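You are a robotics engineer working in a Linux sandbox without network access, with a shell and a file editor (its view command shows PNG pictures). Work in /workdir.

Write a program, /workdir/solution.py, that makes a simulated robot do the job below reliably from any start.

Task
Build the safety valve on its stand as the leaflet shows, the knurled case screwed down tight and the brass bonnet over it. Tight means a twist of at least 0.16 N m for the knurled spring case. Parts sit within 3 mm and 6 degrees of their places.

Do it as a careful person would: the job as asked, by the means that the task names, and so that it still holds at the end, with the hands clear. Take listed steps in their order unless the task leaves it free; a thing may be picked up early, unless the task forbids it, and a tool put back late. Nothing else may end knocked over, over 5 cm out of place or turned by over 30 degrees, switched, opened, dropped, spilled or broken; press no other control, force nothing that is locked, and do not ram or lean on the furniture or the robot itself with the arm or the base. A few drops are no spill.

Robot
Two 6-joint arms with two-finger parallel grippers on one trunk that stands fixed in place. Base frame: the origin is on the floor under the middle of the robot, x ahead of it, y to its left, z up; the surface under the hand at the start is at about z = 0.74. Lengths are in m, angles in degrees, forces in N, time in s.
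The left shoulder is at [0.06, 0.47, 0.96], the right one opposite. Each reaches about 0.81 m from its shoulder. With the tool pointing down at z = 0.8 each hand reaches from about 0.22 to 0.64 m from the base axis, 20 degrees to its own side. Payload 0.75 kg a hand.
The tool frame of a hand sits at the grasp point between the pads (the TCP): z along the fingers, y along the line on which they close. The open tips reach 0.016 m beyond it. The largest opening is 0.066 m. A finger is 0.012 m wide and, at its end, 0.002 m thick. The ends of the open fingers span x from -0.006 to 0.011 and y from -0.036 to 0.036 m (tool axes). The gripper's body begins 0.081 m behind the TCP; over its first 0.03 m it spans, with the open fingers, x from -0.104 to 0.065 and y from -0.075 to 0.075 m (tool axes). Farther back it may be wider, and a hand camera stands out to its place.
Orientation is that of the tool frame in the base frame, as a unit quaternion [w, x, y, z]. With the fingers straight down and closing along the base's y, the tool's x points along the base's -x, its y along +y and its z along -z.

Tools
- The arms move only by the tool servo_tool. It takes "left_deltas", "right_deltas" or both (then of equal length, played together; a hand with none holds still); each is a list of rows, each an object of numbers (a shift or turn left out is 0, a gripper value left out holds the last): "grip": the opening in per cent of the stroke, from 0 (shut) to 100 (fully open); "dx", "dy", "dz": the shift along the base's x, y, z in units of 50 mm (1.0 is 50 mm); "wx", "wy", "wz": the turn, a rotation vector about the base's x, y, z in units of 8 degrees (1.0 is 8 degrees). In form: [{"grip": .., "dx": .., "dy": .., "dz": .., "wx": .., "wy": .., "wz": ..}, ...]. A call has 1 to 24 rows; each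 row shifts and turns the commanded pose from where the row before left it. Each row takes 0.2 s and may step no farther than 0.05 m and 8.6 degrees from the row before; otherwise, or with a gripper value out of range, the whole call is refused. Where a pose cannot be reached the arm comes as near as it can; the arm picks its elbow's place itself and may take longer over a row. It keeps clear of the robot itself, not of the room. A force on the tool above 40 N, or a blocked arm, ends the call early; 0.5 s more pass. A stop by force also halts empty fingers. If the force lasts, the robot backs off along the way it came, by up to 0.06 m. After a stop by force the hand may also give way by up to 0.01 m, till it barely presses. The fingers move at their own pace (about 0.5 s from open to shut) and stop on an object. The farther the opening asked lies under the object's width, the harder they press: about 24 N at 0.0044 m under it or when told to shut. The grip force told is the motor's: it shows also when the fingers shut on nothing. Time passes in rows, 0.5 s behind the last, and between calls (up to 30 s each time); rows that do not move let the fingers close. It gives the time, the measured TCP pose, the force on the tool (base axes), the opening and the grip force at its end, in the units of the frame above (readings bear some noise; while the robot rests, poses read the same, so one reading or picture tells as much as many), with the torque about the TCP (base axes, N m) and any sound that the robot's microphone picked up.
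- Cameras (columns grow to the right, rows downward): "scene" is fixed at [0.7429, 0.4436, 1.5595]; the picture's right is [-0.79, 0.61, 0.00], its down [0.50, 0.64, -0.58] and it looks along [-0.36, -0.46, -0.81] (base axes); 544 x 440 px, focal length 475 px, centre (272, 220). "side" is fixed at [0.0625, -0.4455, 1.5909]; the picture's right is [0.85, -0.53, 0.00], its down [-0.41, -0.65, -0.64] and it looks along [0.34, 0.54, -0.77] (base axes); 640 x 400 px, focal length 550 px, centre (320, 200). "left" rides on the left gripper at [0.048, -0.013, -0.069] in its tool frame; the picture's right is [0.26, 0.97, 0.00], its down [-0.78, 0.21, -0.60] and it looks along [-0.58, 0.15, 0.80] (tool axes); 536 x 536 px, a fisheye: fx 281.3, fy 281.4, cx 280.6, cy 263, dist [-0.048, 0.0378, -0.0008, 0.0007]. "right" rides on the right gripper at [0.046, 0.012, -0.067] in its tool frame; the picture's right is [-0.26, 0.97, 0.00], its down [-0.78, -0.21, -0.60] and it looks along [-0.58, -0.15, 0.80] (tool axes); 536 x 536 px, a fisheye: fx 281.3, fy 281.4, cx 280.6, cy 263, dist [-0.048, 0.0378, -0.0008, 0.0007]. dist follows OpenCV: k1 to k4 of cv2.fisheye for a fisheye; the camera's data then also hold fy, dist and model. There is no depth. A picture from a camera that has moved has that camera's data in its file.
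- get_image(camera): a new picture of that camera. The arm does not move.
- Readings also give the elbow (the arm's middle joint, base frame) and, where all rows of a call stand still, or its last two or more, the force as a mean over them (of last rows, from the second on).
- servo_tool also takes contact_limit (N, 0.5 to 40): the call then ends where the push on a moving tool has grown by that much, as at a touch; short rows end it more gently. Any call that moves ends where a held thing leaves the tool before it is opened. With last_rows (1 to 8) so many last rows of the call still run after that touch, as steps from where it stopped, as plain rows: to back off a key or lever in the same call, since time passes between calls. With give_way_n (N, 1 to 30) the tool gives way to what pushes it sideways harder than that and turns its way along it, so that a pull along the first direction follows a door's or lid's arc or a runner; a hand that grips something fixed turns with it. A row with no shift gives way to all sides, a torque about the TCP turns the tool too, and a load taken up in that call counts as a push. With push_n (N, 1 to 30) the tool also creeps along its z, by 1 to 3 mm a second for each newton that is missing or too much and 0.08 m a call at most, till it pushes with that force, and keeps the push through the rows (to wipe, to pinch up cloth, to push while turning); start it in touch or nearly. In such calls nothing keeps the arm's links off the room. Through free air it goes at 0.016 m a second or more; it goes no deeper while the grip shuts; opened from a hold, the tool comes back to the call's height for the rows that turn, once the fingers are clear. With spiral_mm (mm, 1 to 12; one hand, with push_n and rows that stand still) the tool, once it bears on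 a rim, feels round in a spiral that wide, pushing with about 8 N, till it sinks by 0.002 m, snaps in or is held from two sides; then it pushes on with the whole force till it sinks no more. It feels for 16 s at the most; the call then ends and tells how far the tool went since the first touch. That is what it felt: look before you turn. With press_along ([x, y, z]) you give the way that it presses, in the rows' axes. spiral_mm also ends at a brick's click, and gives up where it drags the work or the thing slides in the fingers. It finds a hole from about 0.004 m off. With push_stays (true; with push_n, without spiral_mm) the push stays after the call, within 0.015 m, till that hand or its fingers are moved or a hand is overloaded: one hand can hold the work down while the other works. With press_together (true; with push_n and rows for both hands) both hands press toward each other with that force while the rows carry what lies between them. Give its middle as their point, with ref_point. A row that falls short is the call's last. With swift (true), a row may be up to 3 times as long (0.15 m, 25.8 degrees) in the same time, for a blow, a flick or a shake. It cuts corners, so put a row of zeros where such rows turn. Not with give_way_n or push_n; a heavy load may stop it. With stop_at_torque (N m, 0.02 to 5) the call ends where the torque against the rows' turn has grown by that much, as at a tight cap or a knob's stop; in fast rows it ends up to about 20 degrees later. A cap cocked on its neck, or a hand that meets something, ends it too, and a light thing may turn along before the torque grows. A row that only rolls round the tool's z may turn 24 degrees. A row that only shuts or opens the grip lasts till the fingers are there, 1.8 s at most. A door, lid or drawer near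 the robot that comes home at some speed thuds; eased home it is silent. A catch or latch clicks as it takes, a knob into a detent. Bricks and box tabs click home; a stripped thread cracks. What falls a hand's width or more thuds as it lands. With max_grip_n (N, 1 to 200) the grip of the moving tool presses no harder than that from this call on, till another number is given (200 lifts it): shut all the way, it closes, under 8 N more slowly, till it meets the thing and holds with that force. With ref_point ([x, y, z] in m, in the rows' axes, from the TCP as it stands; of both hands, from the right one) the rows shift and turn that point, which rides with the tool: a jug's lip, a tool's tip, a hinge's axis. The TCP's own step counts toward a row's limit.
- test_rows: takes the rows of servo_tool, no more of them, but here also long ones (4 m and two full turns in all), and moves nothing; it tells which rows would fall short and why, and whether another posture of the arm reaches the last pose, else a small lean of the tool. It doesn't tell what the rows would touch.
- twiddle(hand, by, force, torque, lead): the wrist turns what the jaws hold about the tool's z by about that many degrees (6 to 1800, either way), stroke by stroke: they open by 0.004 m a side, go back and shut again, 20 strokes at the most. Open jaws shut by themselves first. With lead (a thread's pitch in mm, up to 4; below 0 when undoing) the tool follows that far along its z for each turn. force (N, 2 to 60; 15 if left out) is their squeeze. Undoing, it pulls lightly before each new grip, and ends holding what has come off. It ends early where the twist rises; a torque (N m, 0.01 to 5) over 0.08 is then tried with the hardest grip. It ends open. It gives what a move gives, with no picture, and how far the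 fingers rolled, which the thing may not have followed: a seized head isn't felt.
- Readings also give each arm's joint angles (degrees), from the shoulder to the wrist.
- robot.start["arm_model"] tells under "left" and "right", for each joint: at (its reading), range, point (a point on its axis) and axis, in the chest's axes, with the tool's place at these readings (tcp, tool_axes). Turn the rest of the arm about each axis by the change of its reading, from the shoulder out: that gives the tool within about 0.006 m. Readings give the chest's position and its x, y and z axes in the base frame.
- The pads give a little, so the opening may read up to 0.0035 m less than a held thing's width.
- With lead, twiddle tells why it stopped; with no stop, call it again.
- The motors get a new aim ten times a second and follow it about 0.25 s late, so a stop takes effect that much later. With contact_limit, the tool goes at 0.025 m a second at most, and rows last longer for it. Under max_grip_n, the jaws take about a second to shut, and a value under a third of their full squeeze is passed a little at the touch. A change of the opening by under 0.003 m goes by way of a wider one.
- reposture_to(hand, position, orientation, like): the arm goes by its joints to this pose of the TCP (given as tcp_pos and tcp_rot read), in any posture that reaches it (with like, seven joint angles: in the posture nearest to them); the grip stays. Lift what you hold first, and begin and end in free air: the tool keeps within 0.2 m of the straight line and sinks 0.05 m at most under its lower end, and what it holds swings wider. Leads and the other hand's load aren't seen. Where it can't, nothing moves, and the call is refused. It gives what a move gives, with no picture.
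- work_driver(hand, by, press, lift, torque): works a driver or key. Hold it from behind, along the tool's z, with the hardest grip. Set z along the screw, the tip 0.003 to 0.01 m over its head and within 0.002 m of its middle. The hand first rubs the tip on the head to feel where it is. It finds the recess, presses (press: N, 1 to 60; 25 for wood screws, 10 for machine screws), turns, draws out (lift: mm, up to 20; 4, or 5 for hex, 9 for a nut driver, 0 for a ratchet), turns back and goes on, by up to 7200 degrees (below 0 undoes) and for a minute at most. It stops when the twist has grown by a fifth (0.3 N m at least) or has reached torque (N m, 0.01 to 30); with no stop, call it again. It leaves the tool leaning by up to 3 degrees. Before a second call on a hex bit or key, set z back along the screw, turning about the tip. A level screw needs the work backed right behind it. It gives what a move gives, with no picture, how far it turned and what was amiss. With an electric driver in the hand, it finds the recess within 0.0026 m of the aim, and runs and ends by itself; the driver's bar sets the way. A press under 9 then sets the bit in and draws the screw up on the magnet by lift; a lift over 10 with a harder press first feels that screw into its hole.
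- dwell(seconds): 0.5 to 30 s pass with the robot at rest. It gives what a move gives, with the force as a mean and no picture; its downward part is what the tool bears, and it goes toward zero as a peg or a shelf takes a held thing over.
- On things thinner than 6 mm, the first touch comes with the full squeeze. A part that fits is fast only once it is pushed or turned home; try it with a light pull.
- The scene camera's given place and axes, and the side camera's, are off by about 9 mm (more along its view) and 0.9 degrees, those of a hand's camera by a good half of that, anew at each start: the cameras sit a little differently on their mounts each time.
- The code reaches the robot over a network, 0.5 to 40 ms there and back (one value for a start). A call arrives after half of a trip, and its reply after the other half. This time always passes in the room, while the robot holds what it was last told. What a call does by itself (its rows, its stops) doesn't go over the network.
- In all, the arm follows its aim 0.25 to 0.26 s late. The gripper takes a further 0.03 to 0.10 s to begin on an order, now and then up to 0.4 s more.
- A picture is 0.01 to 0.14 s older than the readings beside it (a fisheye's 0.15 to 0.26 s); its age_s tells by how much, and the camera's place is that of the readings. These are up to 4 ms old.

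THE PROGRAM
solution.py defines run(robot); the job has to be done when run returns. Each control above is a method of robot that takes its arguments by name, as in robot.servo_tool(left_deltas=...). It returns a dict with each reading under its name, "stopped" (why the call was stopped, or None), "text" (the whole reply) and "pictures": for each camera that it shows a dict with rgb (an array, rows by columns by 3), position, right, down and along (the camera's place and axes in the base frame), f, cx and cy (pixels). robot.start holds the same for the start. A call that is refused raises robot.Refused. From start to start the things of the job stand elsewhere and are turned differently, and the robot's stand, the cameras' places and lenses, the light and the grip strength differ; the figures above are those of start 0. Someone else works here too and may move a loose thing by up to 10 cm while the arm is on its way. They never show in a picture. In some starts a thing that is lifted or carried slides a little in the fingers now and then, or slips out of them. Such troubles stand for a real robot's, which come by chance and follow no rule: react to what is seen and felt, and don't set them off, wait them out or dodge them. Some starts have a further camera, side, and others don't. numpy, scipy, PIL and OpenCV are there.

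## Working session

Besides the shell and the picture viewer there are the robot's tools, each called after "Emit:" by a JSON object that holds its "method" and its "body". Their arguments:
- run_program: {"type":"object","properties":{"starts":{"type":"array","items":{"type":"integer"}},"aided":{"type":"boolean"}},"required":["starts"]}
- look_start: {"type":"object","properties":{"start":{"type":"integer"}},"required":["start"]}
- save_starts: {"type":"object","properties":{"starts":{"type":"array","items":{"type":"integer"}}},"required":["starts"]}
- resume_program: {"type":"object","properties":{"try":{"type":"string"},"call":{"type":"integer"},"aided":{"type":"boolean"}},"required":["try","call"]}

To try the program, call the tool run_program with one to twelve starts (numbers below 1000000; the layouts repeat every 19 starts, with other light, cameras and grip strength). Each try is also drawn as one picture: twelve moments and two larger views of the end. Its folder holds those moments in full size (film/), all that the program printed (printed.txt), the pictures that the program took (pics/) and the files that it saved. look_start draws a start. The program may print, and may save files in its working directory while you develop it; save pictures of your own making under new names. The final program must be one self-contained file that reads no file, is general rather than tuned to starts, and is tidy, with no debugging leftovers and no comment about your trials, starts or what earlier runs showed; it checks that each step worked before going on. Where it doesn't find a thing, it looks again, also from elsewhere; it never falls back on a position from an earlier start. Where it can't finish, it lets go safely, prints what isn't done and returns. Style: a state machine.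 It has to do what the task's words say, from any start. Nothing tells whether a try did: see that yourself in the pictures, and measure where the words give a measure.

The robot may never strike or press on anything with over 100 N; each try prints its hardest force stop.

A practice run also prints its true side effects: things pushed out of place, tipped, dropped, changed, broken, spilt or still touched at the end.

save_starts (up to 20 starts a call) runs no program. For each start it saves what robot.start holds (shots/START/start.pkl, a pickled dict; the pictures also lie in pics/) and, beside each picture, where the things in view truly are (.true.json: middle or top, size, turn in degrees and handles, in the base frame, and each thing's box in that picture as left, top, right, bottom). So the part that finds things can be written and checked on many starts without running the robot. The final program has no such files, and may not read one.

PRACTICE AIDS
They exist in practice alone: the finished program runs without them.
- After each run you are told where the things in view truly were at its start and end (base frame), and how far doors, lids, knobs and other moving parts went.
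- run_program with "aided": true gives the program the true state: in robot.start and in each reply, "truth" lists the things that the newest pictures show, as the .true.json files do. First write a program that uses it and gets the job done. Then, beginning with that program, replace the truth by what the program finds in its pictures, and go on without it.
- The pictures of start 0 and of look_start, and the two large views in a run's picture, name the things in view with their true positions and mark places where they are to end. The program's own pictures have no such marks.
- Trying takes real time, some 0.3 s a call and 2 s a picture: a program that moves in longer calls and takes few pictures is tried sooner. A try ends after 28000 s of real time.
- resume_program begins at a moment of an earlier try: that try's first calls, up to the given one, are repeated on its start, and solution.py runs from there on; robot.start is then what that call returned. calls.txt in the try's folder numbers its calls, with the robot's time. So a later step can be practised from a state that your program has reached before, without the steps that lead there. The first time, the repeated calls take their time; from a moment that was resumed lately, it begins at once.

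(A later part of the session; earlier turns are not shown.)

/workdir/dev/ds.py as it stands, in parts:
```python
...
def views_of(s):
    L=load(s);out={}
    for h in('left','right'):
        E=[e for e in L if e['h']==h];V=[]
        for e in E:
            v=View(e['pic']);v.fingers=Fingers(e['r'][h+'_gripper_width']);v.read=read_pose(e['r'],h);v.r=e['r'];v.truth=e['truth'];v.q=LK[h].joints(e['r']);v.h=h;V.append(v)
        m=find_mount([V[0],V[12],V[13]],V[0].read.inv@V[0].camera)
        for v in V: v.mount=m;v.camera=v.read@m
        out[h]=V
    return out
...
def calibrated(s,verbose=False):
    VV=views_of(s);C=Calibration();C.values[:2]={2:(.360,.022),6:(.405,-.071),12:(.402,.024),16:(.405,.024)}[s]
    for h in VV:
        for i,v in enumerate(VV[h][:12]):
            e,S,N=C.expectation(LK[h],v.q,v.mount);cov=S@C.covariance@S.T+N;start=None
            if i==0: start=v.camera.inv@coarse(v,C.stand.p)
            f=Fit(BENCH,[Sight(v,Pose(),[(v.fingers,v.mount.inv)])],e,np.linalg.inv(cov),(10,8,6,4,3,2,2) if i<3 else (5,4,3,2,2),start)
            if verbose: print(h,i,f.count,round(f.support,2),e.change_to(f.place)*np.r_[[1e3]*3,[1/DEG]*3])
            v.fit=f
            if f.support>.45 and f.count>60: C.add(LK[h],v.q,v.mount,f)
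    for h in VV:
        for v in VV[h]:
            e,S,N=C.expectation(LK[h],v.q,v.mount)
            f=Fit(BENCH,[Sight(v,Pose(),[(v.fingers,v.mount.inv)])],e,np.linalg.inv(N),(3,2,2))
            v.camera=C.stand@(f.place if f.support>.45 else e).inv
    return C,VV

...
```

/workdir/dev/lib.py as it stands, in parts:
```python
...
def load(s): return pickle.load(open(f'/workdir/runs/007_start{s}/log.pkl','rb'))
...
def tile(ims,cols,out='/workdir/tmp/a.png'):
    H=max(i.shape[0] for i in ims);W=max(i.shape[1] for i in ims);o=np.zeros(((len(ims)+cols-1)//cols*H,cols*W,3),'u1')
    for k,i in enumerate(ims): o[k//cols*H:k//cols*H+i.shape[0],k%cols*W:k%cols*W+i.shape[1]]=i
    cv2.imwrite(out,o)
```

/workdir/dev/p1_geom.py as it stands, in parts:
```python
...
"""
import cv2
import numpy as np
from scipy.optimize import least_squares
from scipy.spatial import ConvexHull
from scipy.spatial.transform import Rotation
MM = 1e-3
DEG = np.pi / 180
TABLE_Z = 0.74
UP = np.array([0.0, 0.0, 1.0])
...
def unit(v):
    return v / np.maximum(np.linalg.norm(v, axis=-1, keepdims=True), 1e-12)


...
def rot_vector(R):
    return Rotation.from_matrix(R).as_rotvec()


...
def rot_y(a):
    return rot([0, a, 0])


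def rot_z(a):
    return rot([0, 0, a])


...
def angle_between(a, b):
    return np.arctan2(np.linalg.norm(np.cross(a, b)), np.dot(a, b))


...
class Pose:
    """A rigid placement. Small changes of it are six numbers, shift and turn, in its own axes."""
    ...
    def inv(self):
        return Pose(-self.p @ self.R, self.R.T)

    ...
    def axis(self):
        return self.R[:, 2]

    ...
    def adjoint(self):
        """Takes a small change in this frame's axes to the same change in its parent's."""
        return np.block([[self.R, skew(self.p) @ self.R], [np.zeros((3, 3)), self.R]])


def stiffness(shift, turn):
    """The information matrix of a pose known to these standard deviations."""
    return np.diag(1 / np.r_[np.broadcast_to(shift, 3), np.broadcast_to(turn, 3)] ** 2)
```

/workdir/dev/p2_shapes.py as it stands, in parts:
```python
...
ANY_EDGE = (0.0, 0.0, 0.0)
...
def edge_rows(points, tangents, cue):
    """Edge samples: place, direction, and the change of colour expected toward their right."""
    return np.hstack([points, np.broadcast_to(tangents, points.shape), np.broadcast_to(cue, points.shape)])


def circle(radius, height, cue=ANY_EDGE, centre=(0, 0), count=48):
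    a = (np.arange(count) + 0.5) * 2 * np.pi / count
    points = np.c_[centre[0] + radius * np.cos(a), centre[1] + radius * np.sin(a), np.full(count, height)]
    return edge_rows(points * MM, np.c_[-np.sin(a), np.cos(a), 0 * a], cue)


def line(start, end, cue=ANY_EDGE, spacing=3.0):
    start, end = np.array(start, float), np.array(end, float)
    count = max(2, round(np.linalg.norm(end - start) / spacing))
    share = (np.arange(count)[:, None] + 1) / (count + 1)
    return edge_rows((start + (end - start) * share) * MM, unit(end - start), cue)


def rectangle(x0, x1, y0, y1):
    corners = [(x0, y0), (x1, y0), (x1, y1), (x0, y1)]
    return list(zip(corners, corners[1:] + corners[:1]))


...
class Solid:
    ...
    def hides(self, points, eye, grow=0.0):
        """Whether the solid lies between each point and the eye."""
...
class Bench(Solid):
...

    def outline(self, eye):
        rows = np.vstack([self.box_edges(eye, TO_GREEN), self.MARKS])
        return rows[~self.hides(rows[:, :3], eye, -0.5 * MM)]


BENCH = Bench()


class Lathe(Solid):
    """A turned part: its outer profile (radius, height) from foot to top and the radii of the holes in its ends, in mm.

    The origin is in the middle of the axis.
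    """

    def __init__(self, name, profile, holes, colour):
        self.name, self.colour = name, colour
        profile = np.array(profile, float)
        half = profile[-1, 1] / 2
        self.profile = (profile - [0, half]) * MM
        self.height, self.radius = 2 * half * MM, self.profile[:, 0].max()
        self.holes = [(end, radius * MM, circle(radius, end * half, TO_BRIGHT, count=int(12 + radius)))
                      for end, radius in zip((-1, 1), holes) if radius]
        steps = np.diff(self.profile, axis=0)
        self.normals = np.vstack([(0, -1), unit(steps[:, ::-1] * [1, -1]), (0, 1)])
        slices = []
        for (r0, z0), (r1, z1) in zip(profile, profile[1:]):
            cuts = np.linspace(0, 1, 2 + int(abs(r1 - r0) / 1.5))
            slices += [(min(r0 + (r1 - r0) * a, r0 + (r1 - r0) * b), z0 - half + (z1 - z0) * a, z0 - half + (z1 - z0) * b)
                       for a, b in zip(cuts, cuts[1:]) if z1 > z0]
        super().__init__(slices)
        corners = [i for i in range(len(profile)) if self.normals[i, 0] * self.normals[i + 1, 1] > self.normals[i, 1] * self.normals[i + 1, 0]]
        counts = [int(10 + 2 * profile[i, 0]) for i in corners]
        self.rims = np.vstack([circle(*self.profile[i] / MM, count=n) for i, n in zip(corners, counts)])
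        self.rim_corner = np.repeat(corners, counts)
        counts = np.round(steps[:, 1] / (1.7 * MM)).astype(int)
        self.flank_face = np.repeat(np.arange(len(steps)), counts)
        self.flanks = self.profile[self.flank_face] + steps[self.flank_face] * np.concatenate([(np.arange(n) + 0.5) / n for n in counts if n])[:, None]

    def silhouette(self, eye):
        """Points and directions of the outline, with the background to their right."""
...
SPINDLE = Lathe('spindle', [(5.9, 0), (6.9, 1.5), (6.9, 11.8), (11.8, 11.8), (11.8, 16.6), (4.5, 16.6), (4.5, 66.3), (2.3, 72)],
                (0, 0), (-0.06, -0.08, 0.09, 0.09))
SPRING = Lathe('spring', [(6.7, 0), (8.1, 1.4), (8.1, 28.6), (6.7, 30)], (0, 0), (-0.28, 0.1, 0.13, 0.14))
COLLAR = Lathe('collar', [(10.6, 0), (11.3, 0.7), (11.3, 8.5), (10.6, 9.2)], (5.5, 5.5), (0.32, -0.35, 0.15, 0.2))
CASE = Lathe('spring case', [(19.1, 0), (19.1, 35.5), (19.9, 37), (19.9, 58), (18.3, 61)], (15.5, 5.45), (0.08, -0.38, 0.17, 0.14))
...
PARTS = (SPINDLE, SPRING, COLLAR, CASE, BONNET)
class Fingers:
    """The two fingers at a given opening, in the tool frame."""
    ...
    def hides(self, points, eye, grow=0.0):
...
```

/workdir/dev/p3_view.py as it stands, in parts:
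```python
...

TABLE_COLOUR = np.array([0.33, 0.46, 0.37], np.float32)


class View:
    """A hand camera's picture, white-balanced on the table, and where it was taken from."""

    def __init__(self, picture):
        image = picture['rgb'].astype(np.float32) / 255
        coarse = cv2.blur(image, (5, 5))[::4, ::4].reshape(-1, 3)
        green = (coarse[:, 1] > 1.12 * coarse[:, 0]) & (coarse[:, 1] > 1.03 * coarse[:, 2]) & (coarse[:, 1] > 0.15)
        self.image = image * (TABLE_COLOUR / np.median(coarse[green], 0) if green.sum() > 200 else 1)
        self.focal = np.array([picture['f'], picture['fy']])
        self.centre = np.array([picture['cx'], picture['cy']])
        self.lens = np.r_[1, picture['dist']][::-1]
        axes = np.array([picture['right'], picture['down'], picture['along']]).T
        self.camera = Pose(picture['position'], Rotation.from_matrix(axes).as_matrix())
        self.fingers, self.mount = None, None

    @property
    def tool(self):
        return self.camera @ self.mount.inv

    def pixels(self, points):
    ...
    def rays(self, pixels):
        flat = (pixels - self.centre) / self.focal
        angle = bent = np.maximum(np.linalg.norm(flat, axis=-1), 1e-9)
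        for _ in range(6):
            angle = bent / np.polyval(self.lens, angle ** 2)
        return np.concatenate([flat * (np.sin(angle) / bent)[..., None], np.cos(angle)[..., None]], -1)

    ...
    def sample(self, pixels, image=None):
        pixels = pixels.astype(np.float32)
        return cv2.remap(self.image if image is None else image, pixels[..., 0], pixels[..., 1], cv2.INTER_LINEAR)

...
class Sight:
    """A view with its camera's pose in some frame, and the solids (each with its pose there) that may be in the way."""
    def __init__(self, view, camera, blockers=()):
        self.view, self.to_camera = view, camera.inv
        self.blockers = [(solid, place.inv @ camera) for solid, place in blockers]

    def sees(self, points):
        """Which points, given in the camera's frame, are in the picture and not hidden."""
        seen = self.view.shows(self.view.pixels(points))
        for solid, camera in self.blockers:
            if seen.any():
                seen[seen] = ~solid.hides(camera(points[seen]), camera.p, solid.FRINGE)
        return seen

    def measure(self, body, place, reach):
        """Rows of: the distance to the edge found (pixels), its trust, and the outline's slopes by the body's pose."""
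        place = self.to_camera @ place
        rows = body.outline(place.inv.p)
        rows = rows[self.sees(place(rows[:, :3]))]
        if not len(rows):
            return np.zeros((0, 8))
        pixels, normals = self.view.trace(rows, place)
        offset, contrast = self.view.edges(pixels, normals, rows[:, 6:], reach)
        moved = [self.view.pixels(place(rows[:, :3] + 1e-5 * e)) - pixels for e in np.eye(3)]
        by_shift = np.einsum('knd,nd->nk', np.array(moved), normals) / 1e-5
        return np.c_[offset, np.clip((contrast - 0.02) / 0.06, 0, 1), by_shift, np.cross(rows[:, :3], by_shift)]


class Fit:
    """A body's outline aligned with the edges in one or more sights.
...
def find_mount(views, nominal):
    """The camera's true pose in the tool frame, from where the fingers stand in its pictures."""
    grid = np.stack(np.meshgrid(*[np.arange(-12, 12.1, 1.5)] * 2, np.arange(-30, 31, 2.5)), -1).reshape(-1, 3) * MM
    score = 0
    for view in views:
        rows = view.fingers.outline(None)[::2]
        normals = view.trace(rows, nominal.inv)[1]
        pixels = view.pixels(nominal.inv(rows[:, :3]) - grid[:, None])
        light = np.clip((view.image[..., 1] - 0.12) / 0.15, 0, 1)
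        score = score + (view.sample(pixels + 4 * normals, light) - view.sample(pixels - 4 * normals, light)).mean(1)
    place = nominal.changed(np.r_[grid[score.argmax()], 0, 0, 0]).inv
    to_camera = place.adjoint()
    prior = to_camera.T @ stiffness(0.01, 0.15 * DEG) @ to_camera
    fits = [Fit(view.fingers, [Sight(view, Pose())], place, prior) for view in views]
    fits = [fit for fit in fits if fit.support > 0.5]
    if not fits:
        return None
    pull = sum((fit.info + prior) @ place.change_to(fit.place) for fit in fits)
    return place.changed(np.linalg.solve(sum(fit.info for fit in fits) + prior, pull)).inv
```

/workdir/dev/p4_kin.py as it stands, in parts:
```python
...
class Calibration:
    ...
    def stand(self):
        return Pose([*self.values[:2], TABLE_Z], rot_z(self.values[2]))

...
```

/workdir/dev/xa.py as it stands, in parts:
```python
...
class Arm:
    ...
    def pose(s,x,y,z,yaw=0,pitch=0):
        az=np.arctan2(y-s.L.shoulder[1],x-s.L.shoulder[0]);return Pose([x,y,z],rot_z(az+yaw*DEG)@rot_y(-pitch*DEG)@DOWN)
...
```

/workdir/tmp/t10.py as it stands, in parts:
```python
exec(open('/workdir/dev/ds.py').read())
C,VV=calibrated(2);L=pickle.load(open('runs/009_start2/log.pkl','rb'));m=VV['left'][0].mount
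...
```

```bash
cd /workdir
python3 - <<'E'
s=open('dev/p3_view.py').read()
s=s.replace('''TABLE_COLOUR = np.array([0.33, 0.46, 0.37], np.float32)
''','''TABLE_COLOUR = np.array([0.33, 0.46, 0.37], np.float32)
GREEN, GREY, BRONZE = (-0.31, -0.2, 0.06, 0.055), (-0.03, -0.04, 0.09, 0.09), (0.12, -0.36, 0.12, 0.14)
''')
s=s.replace('''    def __init__(self, picture):
''','''    def __init__(self, picture, opening):
''').replace('''        self.fingers, self.mount = None, None

    @property
    def tool(self):
        return self.camera @ self.mount.inv
''','''        self.fingers = Fingers(opening)

    def likeness(self, colour):
        """How like a colour each pixel is, from 0 to 1.

        A colour is given by the logarithms of red and of blue over green, and their spreads.
        """
        log = np.log(cv2.GaussianBlur(self.image, (0, 0), 0.8) + 0.03)
        red, blue = log[..., 0] - log[..., 1], log[..., 2] - log[..., 1]
        own, table = (np.exp(-((red - c[0]) / c[2]) ** 2 / 2 - ((blue - c[1]) / c[3]) ** 2 / 2) for c in (colour, GREEN))
        if colour == GREEN:
            return table / (table + 0.1)
        return np.maximum(own / (own + table + 0.1), 0.6 * self.whiteness() * (colour[0] > -0.2))

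    def whiteness(self):
        return np.clip((self.image.mean(-1) - 0.62) / 0.15, 0, 1)
''')
s=s.replace('''        self.view, self.to_camera = view, camera.inv
''','''        self.view, self.camera, self.to_camera = view, camera, camera.inv
''')
s=s.replace('''    def measure(self, body, place, reach):''','''    def canvas(self, shade):
        """A map over the picture, made ready for probe: its second layer tells where the sight is clear."""
        height, width = shade.shape
        pixels = np.stack(np.meshgrid(np.arange(1.5, width, 4), np.arange(1.5, height, 4)), -1)
        clear = self.sees(self.view.rays(pixels.reshape(-1, 2))).reshape(pixels.shape[:2])
        clear = cv2.resize(clear.astype(np.float32), (width, height))
        return np.dstack([shade * clear, clear]).astype(np.float32)

    def probe(self, canvas, points):
        """The map's values at rows of points in the sight's frame, and whether each is in clear sight."""
        pixels = self.view.pixels(self.to_camera(points))
        values = np.concatenate([self.view.sample(pixels[i:i + 30000], canvas) for i in range(0, len(pixels), 30000)])
        return values[..., 0], values[..., 1]

    def measure(self, body, place, reach):''')
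open('dev/p3_view.py','w').write(s)
s=open('dev/p2_shapes.py').read()
s=s.replace('''    def outline(self, eye):
        rows = [edge_rows(*self.silhouette(eye), ANY_EDGE)]''','''    @cached_property
    def stencils(self):
        """For an eye toward +x at every 10 degrees of elevation: outline points and their outward normals."""
        stencils = []
        for elevation in np.clip(np.arange(-90, 91, 10), -88, 88) * DEG:
            eye = 0.22 * np.array([np.cos(elevation), 0, np.sin(elevation)])
            points, tangents = self.silhouette(eye)
            flat = np.cross(points, unit(eye))
            chosen = [0]
            while len(chosen) < 28:
                chosen.append(np.linalg.norm(flat[:, None] - flat[chosen], axis=-1).min(1).argmax())
            stencils.append((points[chosen], unit(np.cross(tangents, eye - points))[chosen]))
        return np.array(stencils)

    def rest_height(self, tilt):
        """The height of the middle over the surface that the part touches at this tilt."""
        return (self.profile[:, 0] * np.sin(tilt) - self.profile[:, 1] * np.cos(tilt)).max()

    def outline(self, eye):
        rows = [edge_rows(*self.silhouette(eye), ANY_EDGE)]''')
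s=s.replace('''        return rows[~self.hides(rows[:, :3], eye, -0.5 * MM)]


BENCH''','''        return rows[~self.hides(rows[:, :3], eye, -0.5 * MM)]

    def floor(self, points):
        """The height of the table, plate or rack under each point."""
        inside = ((points[..., None, :2] > self.boxes[:, :2, 0]) & (points[..., None, :2] < self.boxes[:, :2, 1])).all(-1)
        return (inside * self.boxes[:, 2, 1]).max(-1)


class Leaflet:
    """The leaning card. The origin is the middle of its lower edge, x points under it."""
    HALF_WIDTH, SLOPE = 0.21, unit(np.array([0.193, 0, 0.265]))

    def distance(self, points):
        return np.max([points @ np.cross(self.SLOPE, [0, 1, 0]), np.abs(points[..., 1]) - self.HALF_WIDTH - 0.02,
                       points[..., 2] - 0.27], 0) - 0.005


LEAFLET = Leaflet()
BENCH''')
open('dev/p2_shapes.py','w').write(s)
s=open('dev/p1_geom.py').read()
s=s.replace('import cv2\n','from functools import cached_property\n\nimport cv2\n').replace('from scipy.optimize import least_squares\n','')
s=s.replace('''def stiffness(shift, turn):''','''def axis_pose(centre, axis):
    """A pose with the given z axis and a level y axis."""
    return Pose(centre, rot_z(np.arctan2(axis[1], axis[0])) @ rot_y(angle_between(axis, UP)))


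def grid(*ranges):
    return np.stack(np.meshgrid(*ranges, indexing='ij'), -1).reshape(-1, len(ranges))


def stiffness(shift, turn):''')
open('dev/p1_geom.py','w').write(s)
s=open('dev/ds.py').read()
s=s.replace("v=View(e['pic']);v.fingers=Fingers(e['r'][h+'_gripper_width'])","v=View(e['pic'],e['r'][h+'_gripper_width'])")
s=s.replace("            v.camera=C.stand@(f.place if f.support>.45 else e).inv","            v.camera=C.stand@(f.place if f.support>.45 else e).inv;v.tool=v.camera@v.mount.inv")
open('dev/ds.py','w').write(s)
s=open('dev/p3_view.py').read()
s=s.replace("grid = np.stack(np.meshgrid(*[np.arange(-12, 12.1, 1.5)] * 2, np.arange(-30, 31, 2.5)), -1).reshape(-1, 3) * MM","shifts = grid(*[np.arange(-12, 12.1, 1.5)] * 2, np.arange(-30, 31, 2.5)) * MM").replace("- grid[:, None])","- shifts[:, None])").replace("np.r_[grid[score.argmax()]","np.r_[shifts[score.argmax()]")
open('dev/p3_view.py','w').write(s)
E
cat > dev/p5_find.py <<'E'


# ---------------------------------------------------------------- searching

def spread_on_table(points, placements):
    """Points of a body, for each placement (x, y, turn) of it on the table."""
    x, y, turn = placements.T[..., None]
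    cos, sin = np.cos(turn), np.sin(turn)
    return np.stack([x + cos * points[:, 0] - sin * points[:, 1], y + sin * points[:, 0] + cos * points[:, 1],
                     TABLE_Z + points[:, 2] + 0 * x], -1)


def search_stand(sight):
    """The stand's rough pose: a bronze flange on a grey plate, with the label and the rack to tell its turn."""
    def border(x0, x1, y0, y1, z):
        return np.vstack([line((*a, z), (*b, z), spacing=20)[:, :3] for a, b in rectangle(x0, x1, y0, y1)])

    def agreement(patches, placements):
        probes = [sight.probe(canvas, spread_on_table(points, placements)) for canvas, points in patches]
        return sum((value + 0.3 * (1 - clear)).mean(1) for value, clear in probes)

    bronze, grey, green = (sight.canvas(sight.view.likeness(colour)) for colour in (BRONZE, GREY, GREEN))
    round_patches = [(bronze, circle(25, 23, count=12)[:, :3]), (grey, circle(41, 10, count=12)[:, :3])]
    places = grid(np.arange(0.2, 0.62, 0.004), np.arange(-0.4, 0.4, 0.004), [0])
    places = places[np.argsort(-agreement(round_patches, places))[:60]]
    places = (places[:, None] + grid([0], [0], np.arange(-180, 180, 2.5) * DEG)).reshape(-1, 3)
    x, y, turn = places[agreement(round_patches + [
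        (grey, border(-44, 44, -56, 56, 10)), (green, border(-55, 55, -67, 67, 4)),
        (bronze, border(-105, 65, 133, 187, 14)), (green, border(-118, 78, 120, 200, 6)),
        (sight.canvas(sight.view.whiteness() / 2), line((-40, -35, 10), (-40, 35, 10), spacing=8)[:, :3])], places).argmax()]
    return Pose([x, y, TABLE_Z], rot_z(turn))


def search_leaflet(sights):
    """The leaflet's pose from its white lower edge and sides, or None."""
    across = np.linspace(-0.195, 0.195, 12)[:, None] * [0, 1, 0]
    up = np.linspace(0.02, 0.2, 4)[:, None] * LEAFLET.SLOPE
    inside = np.vstack([across + 0.008 * LEAFLET.SLOPE, up + [0, 0.2, 0], up - [0, 0.2, 0]])
    outside = np.vstack([across - [0.008, 0, 0], up + [0, 0.225, 0], up - [0, 0.225, 0]])
    places = grid(np.arange(0.42, 0.8, 0.008), np.arange(-0.4, 0.41, 0.02), np.arange(-24, 25, 3) * DEG)
    inside, outside = spread_on_table(inside, places), spread_on_table(outside, places)
    score = 0
    for sight in sights:
        white = sight.probe(sight.canvas(sight.view.whiteness()), inside)[0]
        score = score + (white * sight.probe(sight.canvas(sight.view.likeness(GREEN)), outside)[0]).sum(1)
    x, y, turn = places[score.argmax()]
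    return Pose([x, y, TABLE_Z], rot_z(turn)) if score.max() > 6 else None


class PartSearch:
    """Looks for one part in a set of sights, by its colour and its outline."""
    GOOD = 0.5

    def __init__(self, part, sights):
        self.part, self.sights = part, sights
        self.canvases = [sight.canvas(sight.view.likeness(part.colour)) for sight in sights]

    def colour_at(self, points):
        probes = np.array([sight.probe(canvas, points[:, None]) for sight, canvas in zip(self.sights, self.canvases)])
        value, clear = probes[..., 0].sum(0)
        return value / (clear + 0.3)

    def match(self, centres, axes, margin):
        """How well the part's colour fills, and ends at, its outline in each of these poses."""
        total = weights = 0
        for sight, canvas in zip(self.sights, self.canvases):
            toward = sight.camera.p - centres
            side = unit(np.cross(axes, toward))
            frames = np.stack([np.cross(side, axes), side, axes], 1)
            elevation = np.arcsin(np.clip((unit(toward) * axes).sum(1), -1, 1))
            points, normals = np.moveaxis(self.part.stencils[np.round(elevation / (10 * DEG)).astype(int) + 9] @ frames[:, None], 1, 0)
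            inner, clear_in = sight.probe(canvas, centres[:, None] + points - margin * normals)
            outer, clear_out = sight.probe(canvas, centres[:, None] + points + margin * normals)
            weight = clear_in * clear_out * np.minimum(0.25 / np.linalg.norm(toward, axis=1, keepdims=True), 1) ** 2
            total, weights = total + (weight * inner * (1 - 0.65 * outer)).sum(1), weights + weight.sum(1)
        return total / (weights + 4)

    def quality(self, fit):
        """From 0 to 1: how sure it is that the fitted outline is that of the part."""
        fill = self.match(fit.place.p[None], fit.place.axis[None], 2 * MM)[0]
        return fit.support * min(1, fill / 0.35) * min(1, fit.count / 30)

    def candidates(self, centres, axes, count):
        """The best few of these poses, each unlike the ones before."""
        score = np.concatenate([self.match(centres[i:i + 4000], axes[i:i + 4000], 2.8 * MM) for i in range(0, len(centres), 4000)])
        for _ in range(count):
            best = score.argmax()
            if score[best] < 0.15:
                return
            yield axis_pose(centres[best], axes[best])
            score[(np.linalg.norm(centres - centres[best], axis=1) < 0.5 * self.part.radius + 0.004) & (axes @ axes[best] > 0.9)] = 0

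    def on_table(self, stand, spots, tilts):
        """The best fit of the part at rest over one of the spots, at one of the tilts, and its quality."""
        spots = spots + UP * BENCH.floor(stand.inv(spots))[:, None]
        centres, axes = [], []
        for tilt in np.array(tilts) * DEG:
            middles = spots + UP * self.part.rest_height(tilt)
            likeness = self.colour_at(middles)
            if self.part is COLLAR:
                likeness = np.mean([self.colour_at(middles + ring[:3]) for ring in circle(8, 0, count=4)], 0)
            middles = middles[np.argsort(-likeness)[:min(2500, (likeness > 0.35).sum())]]
            turns = np.arange(0, 360 if tilt != np.pi / 2 or self.part.handed else 180, 360 if np.sin(tilt) < 0.1 else self.part.turn_step)
            for turn in turns * DEG:
                centres.append(middles)
                axes.append(np.tile(rot_z(turn) @ rot_y(tilt) @ UP, (len(middles), 1)))
        centres, axes = np.vstack(centres), np.vstack(axes)
        if not len(centres):
            return None, 0.0
        fits = [self.at_rest(stand, place) for place in self.candidates(centres, axes, 5)]
        return max(((fit, self.quality(fit)) for fit in fits), key=lambda pair: pair[1], default=(None, 0.0))

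    def at_rest(self, stand, place, reaches=(5, 4, 3, 2, 2)):
        """Fits the part near a pose. Standing or lying flat, it is held to the surface beneath."""
        tilt, floor = angle_between(place.axis, UP), TABLE_Z + BENCH.floor(stand.inv(place.p))
        flat = min((0, self.part.lying_tilt * DEG, np.pi), key=lambda t: abs(t - tilt))
        if abs(flat - tilt) > 6 * DEG or abs(place.p[2] - floor - self.part.rest_height(flat)) > 3 * MM:
            return Fit(self.part, self.sights, place, stiffness(3 * MM, 8 * DEG), reaches)
        turn = np.arctan2(place.axis[1], place.axis[0])
        rest = Pose([*place.p[:2], floor + self.part.rest_height(flat)], rot_z(turn) @ rot_y(flat))
        to_world = Pose(R=rest.R).adjoint()
        free = stiffness(np.array([5, 5, 0.25]) * MM, np.array([0.15, 0.15, 10]) * DEG)
        return Fit(self.part, self.sights, rest, to_world.T @ free @ to_world, reaches)
E
python3 - <<'E'
s=open('/workdir/dev/p2_shapes.py').read()
s=s.replace("def __init__(self, name, profile, holes, colour):\n        self.name, self.colour = name, colour","def __init__(self, name, profile, holes, colour, handed=True, lying_tilt=90):\n        self.name, self.colour, self.handed, self.lying_tilt = name, colour, handed, lying_tilt")
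s=s.replace("self.profile[:, 0].max()\n","self.profile[:, 0].max()\n        self.turn_step = 10 if half > 20 else 20\n")
s=s.replace("(-0.06, -0.08, 0.09, 0.09))","(-0.06, -0.08, 0.09, 0.09), lying_tilt=98)").replace("(-0.28, 0.1, 0.13, 0.14))","(-0.28, 0.1, 0.13, 0.14), handed=False)").replace("(0.32, -0.35, 0.15, 0.2))","(0.32, -0.35, 0.15, 0.2), handed=False)")
open('/workdir/dev/p2_shapes.py','w').write(s)
E
cat > tmp/t11.py <<'E'
exec(open('/workdir/dev/ds.py').read())
OUT=pickle.load(open('tmp/parts.pkl','rb'))
for s in(2,6,12,16):
  C,VV=calibrated(s)
  for h in VV:
    for i in(0,1,11):
        v=VV[h][i];t=time.time();P=search_stand(Sight(v,v.read@v.mount,[(v.fingers,v.read)]));print(h,i,(P.p-C.stand.p)*1e3,round(rot_vector(P.R)[2]/DEG,1),round(time.time()-t,2),end=' | ')
  print()
  for sel in([('left',0),('left',10),('left',7),('right',0),('right',10),('right',9)],[('left',1),('right',1)],[('left',11),('right',11)]):
    vs=[VV[h][i] for h,i in sel];S=[Sight(v,v.camera,[(v.fingers,v.tool)]) for v in vs]
    t=time.time();P=search_leaflet(S);print('leaflet',P and (P([.0965,0,0]),rot_vector(P.R)[2]/DEG),round(time.time()-t,2))
    spots=grid(np.arange(.18,.66,.003),np.arange(-.5,.42,.003),[.74])
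    if P: spots=spots[LEAFLET.distance(P.inv(spots))>0]
    for part in PARTS[::-1]:
        t=time.time();f,q=PartSearch(part,S).on_table(C.stand,spots,[0,part.lying_tilt]+([45] if part is COLLAR else []))
        p,R=[(o[2],o[3]) for o in OUT if o[0]==s and o[1]==part.name.split()[-1]][0]
        print('  ',s,part.name,round(q,2),f and (f.count,round(f.support,2),(f.place.p-p)*1e3,round(np.degrees(np.arccos(min(1,abs(f.place.axis@R[:,2])))),1)),round(time.time()-t,2))
E
OMP_NUM_THREADS=1 python3 tmp/t11.py
```

```text
left 0 [-13.04   9.19   0.  ] -2.5 0.18 | left 1 [-9.04  9.19  0.  ] 0.0 0.17 | left 11 [-5.04  9.19  0.  ] 0.0 0.17 | right 0 [-5.04  9.19  0.  ] 2.5 0.16 | right 1 [258.96 369.19   0.  ] 102.5 0.16 | right 11 [2.96 9.19 0.  ] 2.5 0.16 | 
leaflet (array([0.72, 0.04, 0.74]), np.float64(-9.0)) 0.69
   2 bonnet 0.87 (553, 0.87, array([-0.44,  0.91,  0.69]), np.float64(1.5)) 2.84
   2 spring case 0.94 (748, 0.94, array([ 0.38, -0.25, -0.08]), np.float64(0.8)) 3.25
   2 collar 0.89 (165, 0.89, array([-0.15, -0.14,  0.29]), np.float64(0.1)) 2.15
   2 spring 0.9 (356, 0.9, array([-0.19, -0.23,  0.11]), np.float64(1.9)) 0.95
   2 spindle 0.78 (353, 0.78, array([-0.19,  0.14, -0.07]), np.float64(0.3)) 2.61
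leaflet (array([0.72, 0.04, 0.74]), np.float64(-9.0)) 0.26
   2 bonnet 0.85 (276, 0.85, array([-0.37,  1.16,  0.65]), np.float64(1.6)) 0.96
   2 spring case 0.94 (268, 0.94, array([ 0.38, -0.17, -0.16]), np.float64(0.8)) 1.0
   2 collar 0.88 (106, 0.88, array([-0.06, -0.21,  0.28]), np.float64(0.1)) 0.48
   2 spring 0.9 (118, 0.9, array([-0.26, -0.12,  0.06]), np.float64(1.9)) 0.33
   2 spindle 0.96 (52, 0.96, array([-0.42,  0.2 , -0.32]), np.float64(0.2)) 0.93
leaflet (array([0.71, 0.01, 0.74]), np.float64(-6.000000000000001)) 0.28
   2 bonnet 0.83 (77, 0.83, array([1.75, 0.38, 0.47]), np.float64(1.6)) 1.01
   2 spring case 0.9 (268, 0.9, array([ 0.13,  0.03, -0.06]), np.float64(0.8)) 1.07
   2 collar 0.89 (59, 0.89, array([-0.09, -0.23,  0.31]), np.float64(0.1)) 0.68
   2 spring 0.9 (116, 0.9, array([-0.3 ,  0.11,  0.05]), np.float64(1.9)) 0.35
   2 spindle 0.85 (171, 0.85, array([-0.08,  0.01, -0.29]), np.float64(0.2)) 1.04
left 0 [-90.12 326.49   0.  ] -165.0 0.2 | left 1 [ -6.12 -13.51   0.  ] 0.0 0.2 | left 11 [-10.12 -17.51   0.  ] -2.5 0.21 | right 0 [-6.12 -9.51  0.  ] 0.0 0.22 | right 1 [-2.12 -9.51  0.  ] 2.5 0.2 | right 11 [-6.12 -9.51  0.  ] 0.0 0.18 | 
leaflet (array([ 0.75, -0.07,  0.74]), np.float64(-6.000000000000001)) 0.76
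   6 bonnet 0.81 (578, 0.81, array([-0.07,  0.95, -3.28]), np.float64(1.4)) 3.26
   6 spring case 0.92 (379, 0.92, array([ 0.21, -0.26,  0.19]), np.float64(0.8)) 3.15
   6 collar 0.55 (145, 0.55, array([ -37.86, -135.73,    1.22]), np.float64(50.9)) 2.69
   6 spring 0.9 (232, 0.9, array([-0.15, -0.04,  0.42]), np.float64(1.0)) 1.12
   6 spindle 0.9 (247, 0.9, array([-0.12, -0.08, -0.53]), np.float64(0.1)) 2.78
leaflet (array([ 0.75, -0.07,  0.74]), np.float64(-6.000000000000001)) 0.27
   6 bonnet 0.83 (294, 0.83, array([ 0.46,  0.76, -3.21]), np.float64(1.4)) 1.09
   6 spring case 0.95 (195, 0.95, array([0.11, 0.12, 0.36]), np.float64(0.9)) 1.14
   6 collar 0.62 (77, 0.62, array([  -5.27, -159.74,    2.01]), np.float64(64.4)) 0.76
   6 spring 0.97 (58, 0.97, array([ 0.12, -0.29,  0.66]), np.float64(1.0)) 0.36
   6 spindle 0.55 (40, 0.55, array([102.  ,  55.32,   9.31]), np.float64(0.0)) 0.88
leaflet (array([ 0.75, -0.07,  0.74]), np.float64(-6.000000000000001)) 0.23
   6 bonnet 0.31 (262, 0.31, array([-136.68,  218.84,    1.23]), np.float64(89.8)) 0.96
   6 spring case 0.93 (62, 0.93, array([ 0.2 , -0.05,  0.35]), np.float64(0.9)) 0.89
   6 collar 0.41 (97, 0.41, array([-129.26,   24.99,    3.61]), np.float64(51.5)) 0.77
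   6 spring 0.92 (116, 0.92, array([-0.04, -0.37,  0.65]), np.float64(1.0)) 0.31
   6 spindle 0.89 (82, 0.89, array([-0.04, -0.16, -0.7 ]), np.float64(0.0)) 0.88
left 0 [  3.12 -12.     0.  ] 0.0 0.18 | left 1 [  3.12 -16.     0.  ] 2.5 0.18 | left 11 [  7.12 -12.     0.  ] 2.5 0.16 | right 0 [15.12 -4.    0.  ] 5.0 0.16 | right 1 [11.12 -4.    0.  ] -2.5 0.17 | right 11 [15.12 -4.    0.  ] 2.5 0.18 | 
leaflet (array([ 0.75, -0.05,  0.74]), np.float64(-3.0000000000000004)) 0.68
   12 bonnet 0.83 (620, 0.83, array([-0.54,  0.78,  0.21]), np.float64(1.3)) 2.42
   12 spring case 0.88 (451, 0.88, array([-0.06, -0.42,  0.32]), np.float64(0.9)) 2.61
   12 collar 0.8 (119, 0.8, array([-0.88, -0.25, -1.25]), np.float64(13.2)) 2.1
   12 spring 0.79 (208, 0.79, array([-0.26, -0.36,  0.04]), np.float64(3.9)) 0.9
   12 spindle 0.72 (473, 0.72, array([0.21, 0.02, 1.85]), np.float64(1.8)) 2.7
leaflet (array([ 0.75, -0.05,  0.74]), np.float64(-3.0000000000000004)) 0.29
   12 bonnet 0.87 (283, 0.87, array([-0.57,  1.21,  0.25]), np.float64(1.5)) 0.92
   12 spring case 0.92 (263, 0.92, array([ 0.08, -0.01,  0.31]), np.float64(0.8)) 0.99
   12 collar 0.8 (80, 0.8, array([-0.91,  0.95, -3.6 ]), np.float64(12.0)) 0.79
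   12 spring 0.82 (119, 0.82, array([-1.29, -0.4 , -0.04]), np.float64(4.1)) 0.34
   12 spindle 0.71 (98, 0.71, array([ 1.38, -1.06,  2.1 ]), np.float64(3.2)) 0.92
leaflet (array([ 0.75, -0.05,  0.74]), np.float64(-6.000000000000001)) 0.27
   12 bonnet 0.87 (79, 0.87, array([ 1.54, -0.92, -0.09]), np.float64(1.3)) 0.92
   12 spring case 0.89 (121, 0.89, array([-0.1 , -0.09,  0.35]), np.float64(0.7)) 0.93
   12 collar 0.52 (77, 0.52, array([ -93.11, -136.94,   10.74]), np.float64(62.9)) 0.6
   12 spring 0.8 (116, 0.8, array([-1.23, -0.31, -0.05]), np.float64(4.2)) 0.33
   12 spindle 0.75 (129, 0.75, array([ 0.48, -0.07,  2.12]), np.float64(1.8)) 0.86
left 0 [-9.44  3.73  0.  ] 0.0 0.16 | left 1 [-1.44  3.73  0.  ] 0.0 0.17 | left 11 [-9.44  7.73  0.  ] 0.0 0.16 | right 0 [2.56 3.73 0.  ] 0.0 0.16 | right 1 [2.56 7.73 0.  ] 0.0 0.16 | right 11 [-1.44  3.73  0.  ] 2.5 0.16 | 
leaflet (array([0.77, 0.  , 0.74]), np.float64(-9.0)) 0.69
   16 bonnet 0.83 (528, 0.83, array([-0.19,  0.99, -2.89]), np.float64(1.3)) 2.71
   16 spring case 0.86 (522, 0.86, array([0.03, 0.4 , 0.2 ]), np.float64(1.1)) 2.45
   16 collar 0.9 (272, 0.9, array([-0.04, -0.01,  0.16]), np.float64(0.2)) 1.76
   16 spring 0.94 (355, 0.94, array([-0.31, -0.06,  0.09]), np.float64(1.4)) 0.88
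   16 spindle 0.85 (285, 0.85, array([-0.34, -0.12, -0.33]), np.float64(0.1)) 2.43
leaflet (array([0.77, 0.  , 0.74]), np.float64(-9.0)) 0.26
   16 bonnet 0.8 (246, 0.8, array([ 1.2 , -1.03, -2.6 ]), np.float64(1.2)) 0.94
   16 spring case 0.9 (133, 0.9, array([-0.02,  0.29,  0.52]), np.float64(1.1)) 0.91
   16 collar 0.9 (59, 0.9, array([ 0.15, -0.04,  0.35]), np.float64(0.2)) 0.62
   16 spring 0.95 (117, 0.95, array([-0.38, -0.02,  0.29]), np.float64(1.4)) 0.29
   16 spindle 0.84 (205, 0.84, array([-0.21,  0.18, -0.2 ]), np.float64(0.1)) 0.75
leaflet (array([0.77, 0.  , 0.74]), np.float64(-9.0)) 0.22
   16 bonnet 0.58 (222, 0.58, array([-174.01,  412.61,    1.88]), np.float64(89.9)) 0.85
   16 spring case 0.85 (211, 0.85, array([-0.  ,  0.08,  0.62]), np.float64(1.1)) 0.76
   16 collar 0.9 (118, 0.9, array([-0.04,  0.33,  0.41]), np.float64(0.2)) 0.58
   16 spring 0.97 (116, 0.97, array([-0.31,  0.08,  0.19]), np.float64(1.4)) 0.31
   16 spindle 0.56 (171, 0.56, array([ -48.12, -126.98,  -17.28]), np.float64(82.1)) 0.77
```

```bash
cd /workdir; python3 - <<'E'
s=open('dev/p3_view.py').read()
a=s.index('    def likeness');b=s.index('    def whiteness')
s=s[:a]+'''    @cached_property
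    def logs(self):
        return np.log(cv2.GaussianBlur(self.image, (0, 0), 0.8) + 0.03)

    def likeness(self, colour):
        """How like a colour each pixel is, rather than like a background that differs from it, from 0 to 1.

        A colour is given by the logarithms of red and of blue over green, and their spreads.
        """
        def nearness(c):
            return np.exp(-((red - c[0]) / c[2]) ** 2 / 2 - ((blue - c[1]) / c[3]) ** 2 / 2)

        red, blue = self.logs[..., 0] - self.logs[..., 1], self.logs[..., 2] - self.logs[..., 1]
        rivals = sum(2 * nearness(c) for c in (GREEN, SLATE, WOOD) if np.hypot(c[0] - colour[0], c[1] - colour[1]) > 0.15)
        glare = 0.6 * self.whiteness() if colour[0] > -0.2 else 0
        return np.maximum(nearness(colour) / (nearness(colour) + rivals + 0.1), glare)

'''+s[b:]
s=s.replace("GREEN, GREY, BRONZE = (-0.31, -0.2, 0.06, 0.055), (-0.03, -0.04, 0.09, 0.09), (0.12, -0.36, 0.12, 0.14)","GREEN, SLATE, WOOD = (-0.31, -0.2, 0.055, 0.05), (-0.03, -0.03, 0.055, 0.05), (0.11, -0.33, 0.045, 0.08)\nGREY, BRONZE = (-0.03, -0.04, 0.09, 0.09), (0.12, -0.36, 0.12, 0.14)")
s=s.replace("its second layer tells where the sight is clear.","further layers tell where the sight is clear, and the light.")
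s=s.replace('''        height, width = shade.shape
        pixels = np.stack(np.meshgrid(np.arange(1.5, width, 4), np.arange(1.5, height, 4)), -1)
        clear = self.sees(self.view.rays(pixels.reshape(-1, 2))).reshape(pixels.shape[:2])
        clear = cv2.resize(clear.astype(np.float32), (width, height))
        return np.dstack([shade * clear, clear]).astype(np.float32)
''','''        return np.dstack([shade * self.clear, self.clear, self.view.logs.mean(-1)]).astype(np.float32)

    @cached_property
    def clear(self):
        height, width = self.view.image.shape[:2]
        pixels = np.stack(np.meshgrid(np.arange(1.5, width, 4), np.arange(1.5, height, 4)), -1)
        clear = self.sees(self.view.rays(pixels.reshape(-1, 2))).reshape(pixels.shape[:2])
        return cv2.resize(clear.astype(np.float32), (width, height))
''')
s=s.replace('''"""The map's values at rows of points in the sight's frame, and whether each is in clear sight."""''','''"""The layers' values at rows of points in the sight's frame."""''')
s=s.replace("        return values[..., 0], values[..., 1]\n","        return np.moveaxis(values, -1, 0)\n")
open('dev/p3_view.py','w').write(s)
s=open('dev/p5_find.py').read()
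s=s.replace("for value, clear in probes)","for value, clear, _ in probes)")
s=s.replace("round_patches = [(bronze, circle(25, 23, count=12)[:, :3]), (grey, circle(41, 10, count=12)[:, :3])]","round_patches = [(bronze, circle(25, 23, count=12)[:, :3]), (grey, circle(41, 10, count=12)[:, :3]),\n                     (green, circle(86, 0, count=12)[:, :3])]")
s=s.replace("[:60]]","[:120]]")
s=s.replace("value, clear = probes[..., 0].sum(0)","value, clear, _ = probes[..., 0].sum(0)")
s=s.replace("inner, clear_in = ","inner, clear_in, light_in = ").replace("outer, clear_out = ","outer, clear_out, light_out = ")
s=s.replace("            total, weights = total + (weight * inner * (1 - 0.65 * outer)).sum(1), weights + weight.sum(1)","            step = np.maximum(1 - outer, 0.8 * np.tanh(np.abs(light_in - light_out) / 0.35))\n            total, weights = total + (weight * inner * (0.2 + 0.8 * step)).sum(1), weights + weight.sum(1)")
s=s.replace("min(1, fill / 0.35)","min(1, fill / 0.5)")
s=s.replace('''        if not len(centres):
            return None, 0.0
        fits = [self.at_rest(stand, place) for place in self.candidates(centres, axes, 5)]
''','''        free = ~self.sunk(stand, centres, axes, 4 * MM)
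        if not free.any():
            return None, 0.0
        fits = [self.at_rest(stand, place) for place in self.candidates(centres[free], axes[free], 5)]
        fits = [fit for fit in fits if not self.sunk(stand, fit.place.p[None], fit.place.axis[None], 2.5 * MM)[0]]
''')
s=s.replace('''    def at_rest(self''','''    def sunk(self, stand, centres, axes, depth):
        """Whether the part, in each of these poses, would reach deeper than this into the stand or the rack."""
        along = np.linspace(-0.4, 0.4, 5) * self.part.height
        core = np.minimum(np.interp(along, *self.part.profile.T[::-1]), self.part.height / 2 - np.abs(along))
        points = stand.inv(centres[:, None] + along[:, None] * axes[:, None])
        return (BENCH.distance(points) < core - depth).any(1) | (np.hypot(*stand.inv(centres).T[:2]) < 0.02)

    def at_rest(self''')
open('dev/p5_find.py','w').write(s)
s=open('tmp/t11.py').read()
s=s.replace("f and (f.count,round(f.support,2),(f.place.p-p)*1e3,round(np.degrees(np.arccos(min(1,abs(f.place.axis@R[:,2])))),1))","f and '%d %.2f fill %.2f %s'%(f.count,f.support,ps.match(f.place.p[None],f.place.axis[None],.002)[0],(f.place.p-p)*1e3)").replace("f,q=PartSearch(part,S).on_table","ps=PartSearch(part,S);f,q=ps.on_table").replace("        print('  ',s,part.name","        if q<.75 or np.linalg.norm(f.place.p-p)>.005: print('  ',s,part.name").replace("print('leaflet'","0 and print('leaflet'")
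open('tmp/t11.py','w').write(s)
E
OMP_NUM_THREADS=1 python3 tmp/t11.py
```

```text
left 0 [-13.04   9.19   0.  ] -2.5 0.3 | left 1 [-9.04  9.19  0.  ] 0.0 0.28 | left 11 [-5.04  9.19  0.  ] 0.0 0.28 | right 0 [-5.04  9.19  0.  ] 2.5 0.27 | right 1 [-1.04  1.19  0.  ] -87.5 0.28 | right 11 [2.96 9.19 0.  ] 2.5 0.25 | 
   2 collar 0.71 153 0.71 fill 0.59 [-1.   -0.71  2.03] 0.94
   2 collar 0.74 106 0.88 fill 0.42 [-0.06 -0.21  0.28] 0.27
   2 collar 0.69 41 0.72 fill 0.48 [-2.72 -3.41  6.44] 0.27
left 0 [-14.12 -17.51   0.  ] -2.5 0.28 | left 1 [ -6.12 -13.51   0.  ] 0.0 0.28 | left 11 [-10.12 -17.51   0.  ] -2.5 0.27 | right 0 [-6.12 -9.51  0.  ] 0.0 0.27 | right 1 [-2.12 -9.51  0.  ] 2.5 0.31 | right 11 [-6.12 -9.51  0.  ] 0.0 0.29 | 
   6 spindle 0.55 40 0.55 fill 0.57 [102.    55.32   9.31] 1.64
   6 bonnet 0.68 74 0.84 fill 0.41 [ 2.05 -0.73 -3.46] 1.02
left 0 [  7.12 -12.     0.  ] 0.0 0.33 | left 1 [  3.12 -16.     0.  ] 2.5 0.38 | left 11 [  7.12 -12.     0.  ] 2.5 0.3 | right 0 [15.12 -4.    0.  ] 5.0 0.37 | right 1 [11.12 -4.    0.  ] -2.5 0.31 | right 11 [15.12 -4.    0.  ] 2.5 0.35 | 
   12 spindle 0.72 473 0.72 fill 0.78 [0.21 0.02 1.85] 2.79
   12 spindle 0.72 98 0.72 fill 0.56 [ 1.28 -0.93  2.09] 0.97
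   12 bonnet 0.72 79 0.87 fill 0.42 [ 1.54 -0.92 -0.09] 0.73
   12 collar 0.26 57 0.48 fill 0.27 [ 146.22 -380.25    0.77] 0.28
   12 spindle 0.63 240 0.63 fill 0.51 [108.1  -78.68  12.03] 0.98
left 0 [-9.44  3.73  0.  ] 0.0 0.28 | left 1 [-1.44  3.73  0.  ] 0.0 0.3 | left 11 [-9.44  7.73  0.  ] 0.0 0.29 | right 0 [2.56 3.73 0.  ] 0.0 0.3 | right 1 [2.56 7.73 0.  ] 0.0 0.3 | right 11 [-1.44  3.73  0.  ] 2.5 0.28 | 
   16 bonnet 0.16 204 0.30 fill 0.26 [-228.63  358.59  -12.17] 0.46
   16 spindle 0.56 171 0.56 fill 0.56 [ -48.12 -126.98  -17.28] 0.87
```

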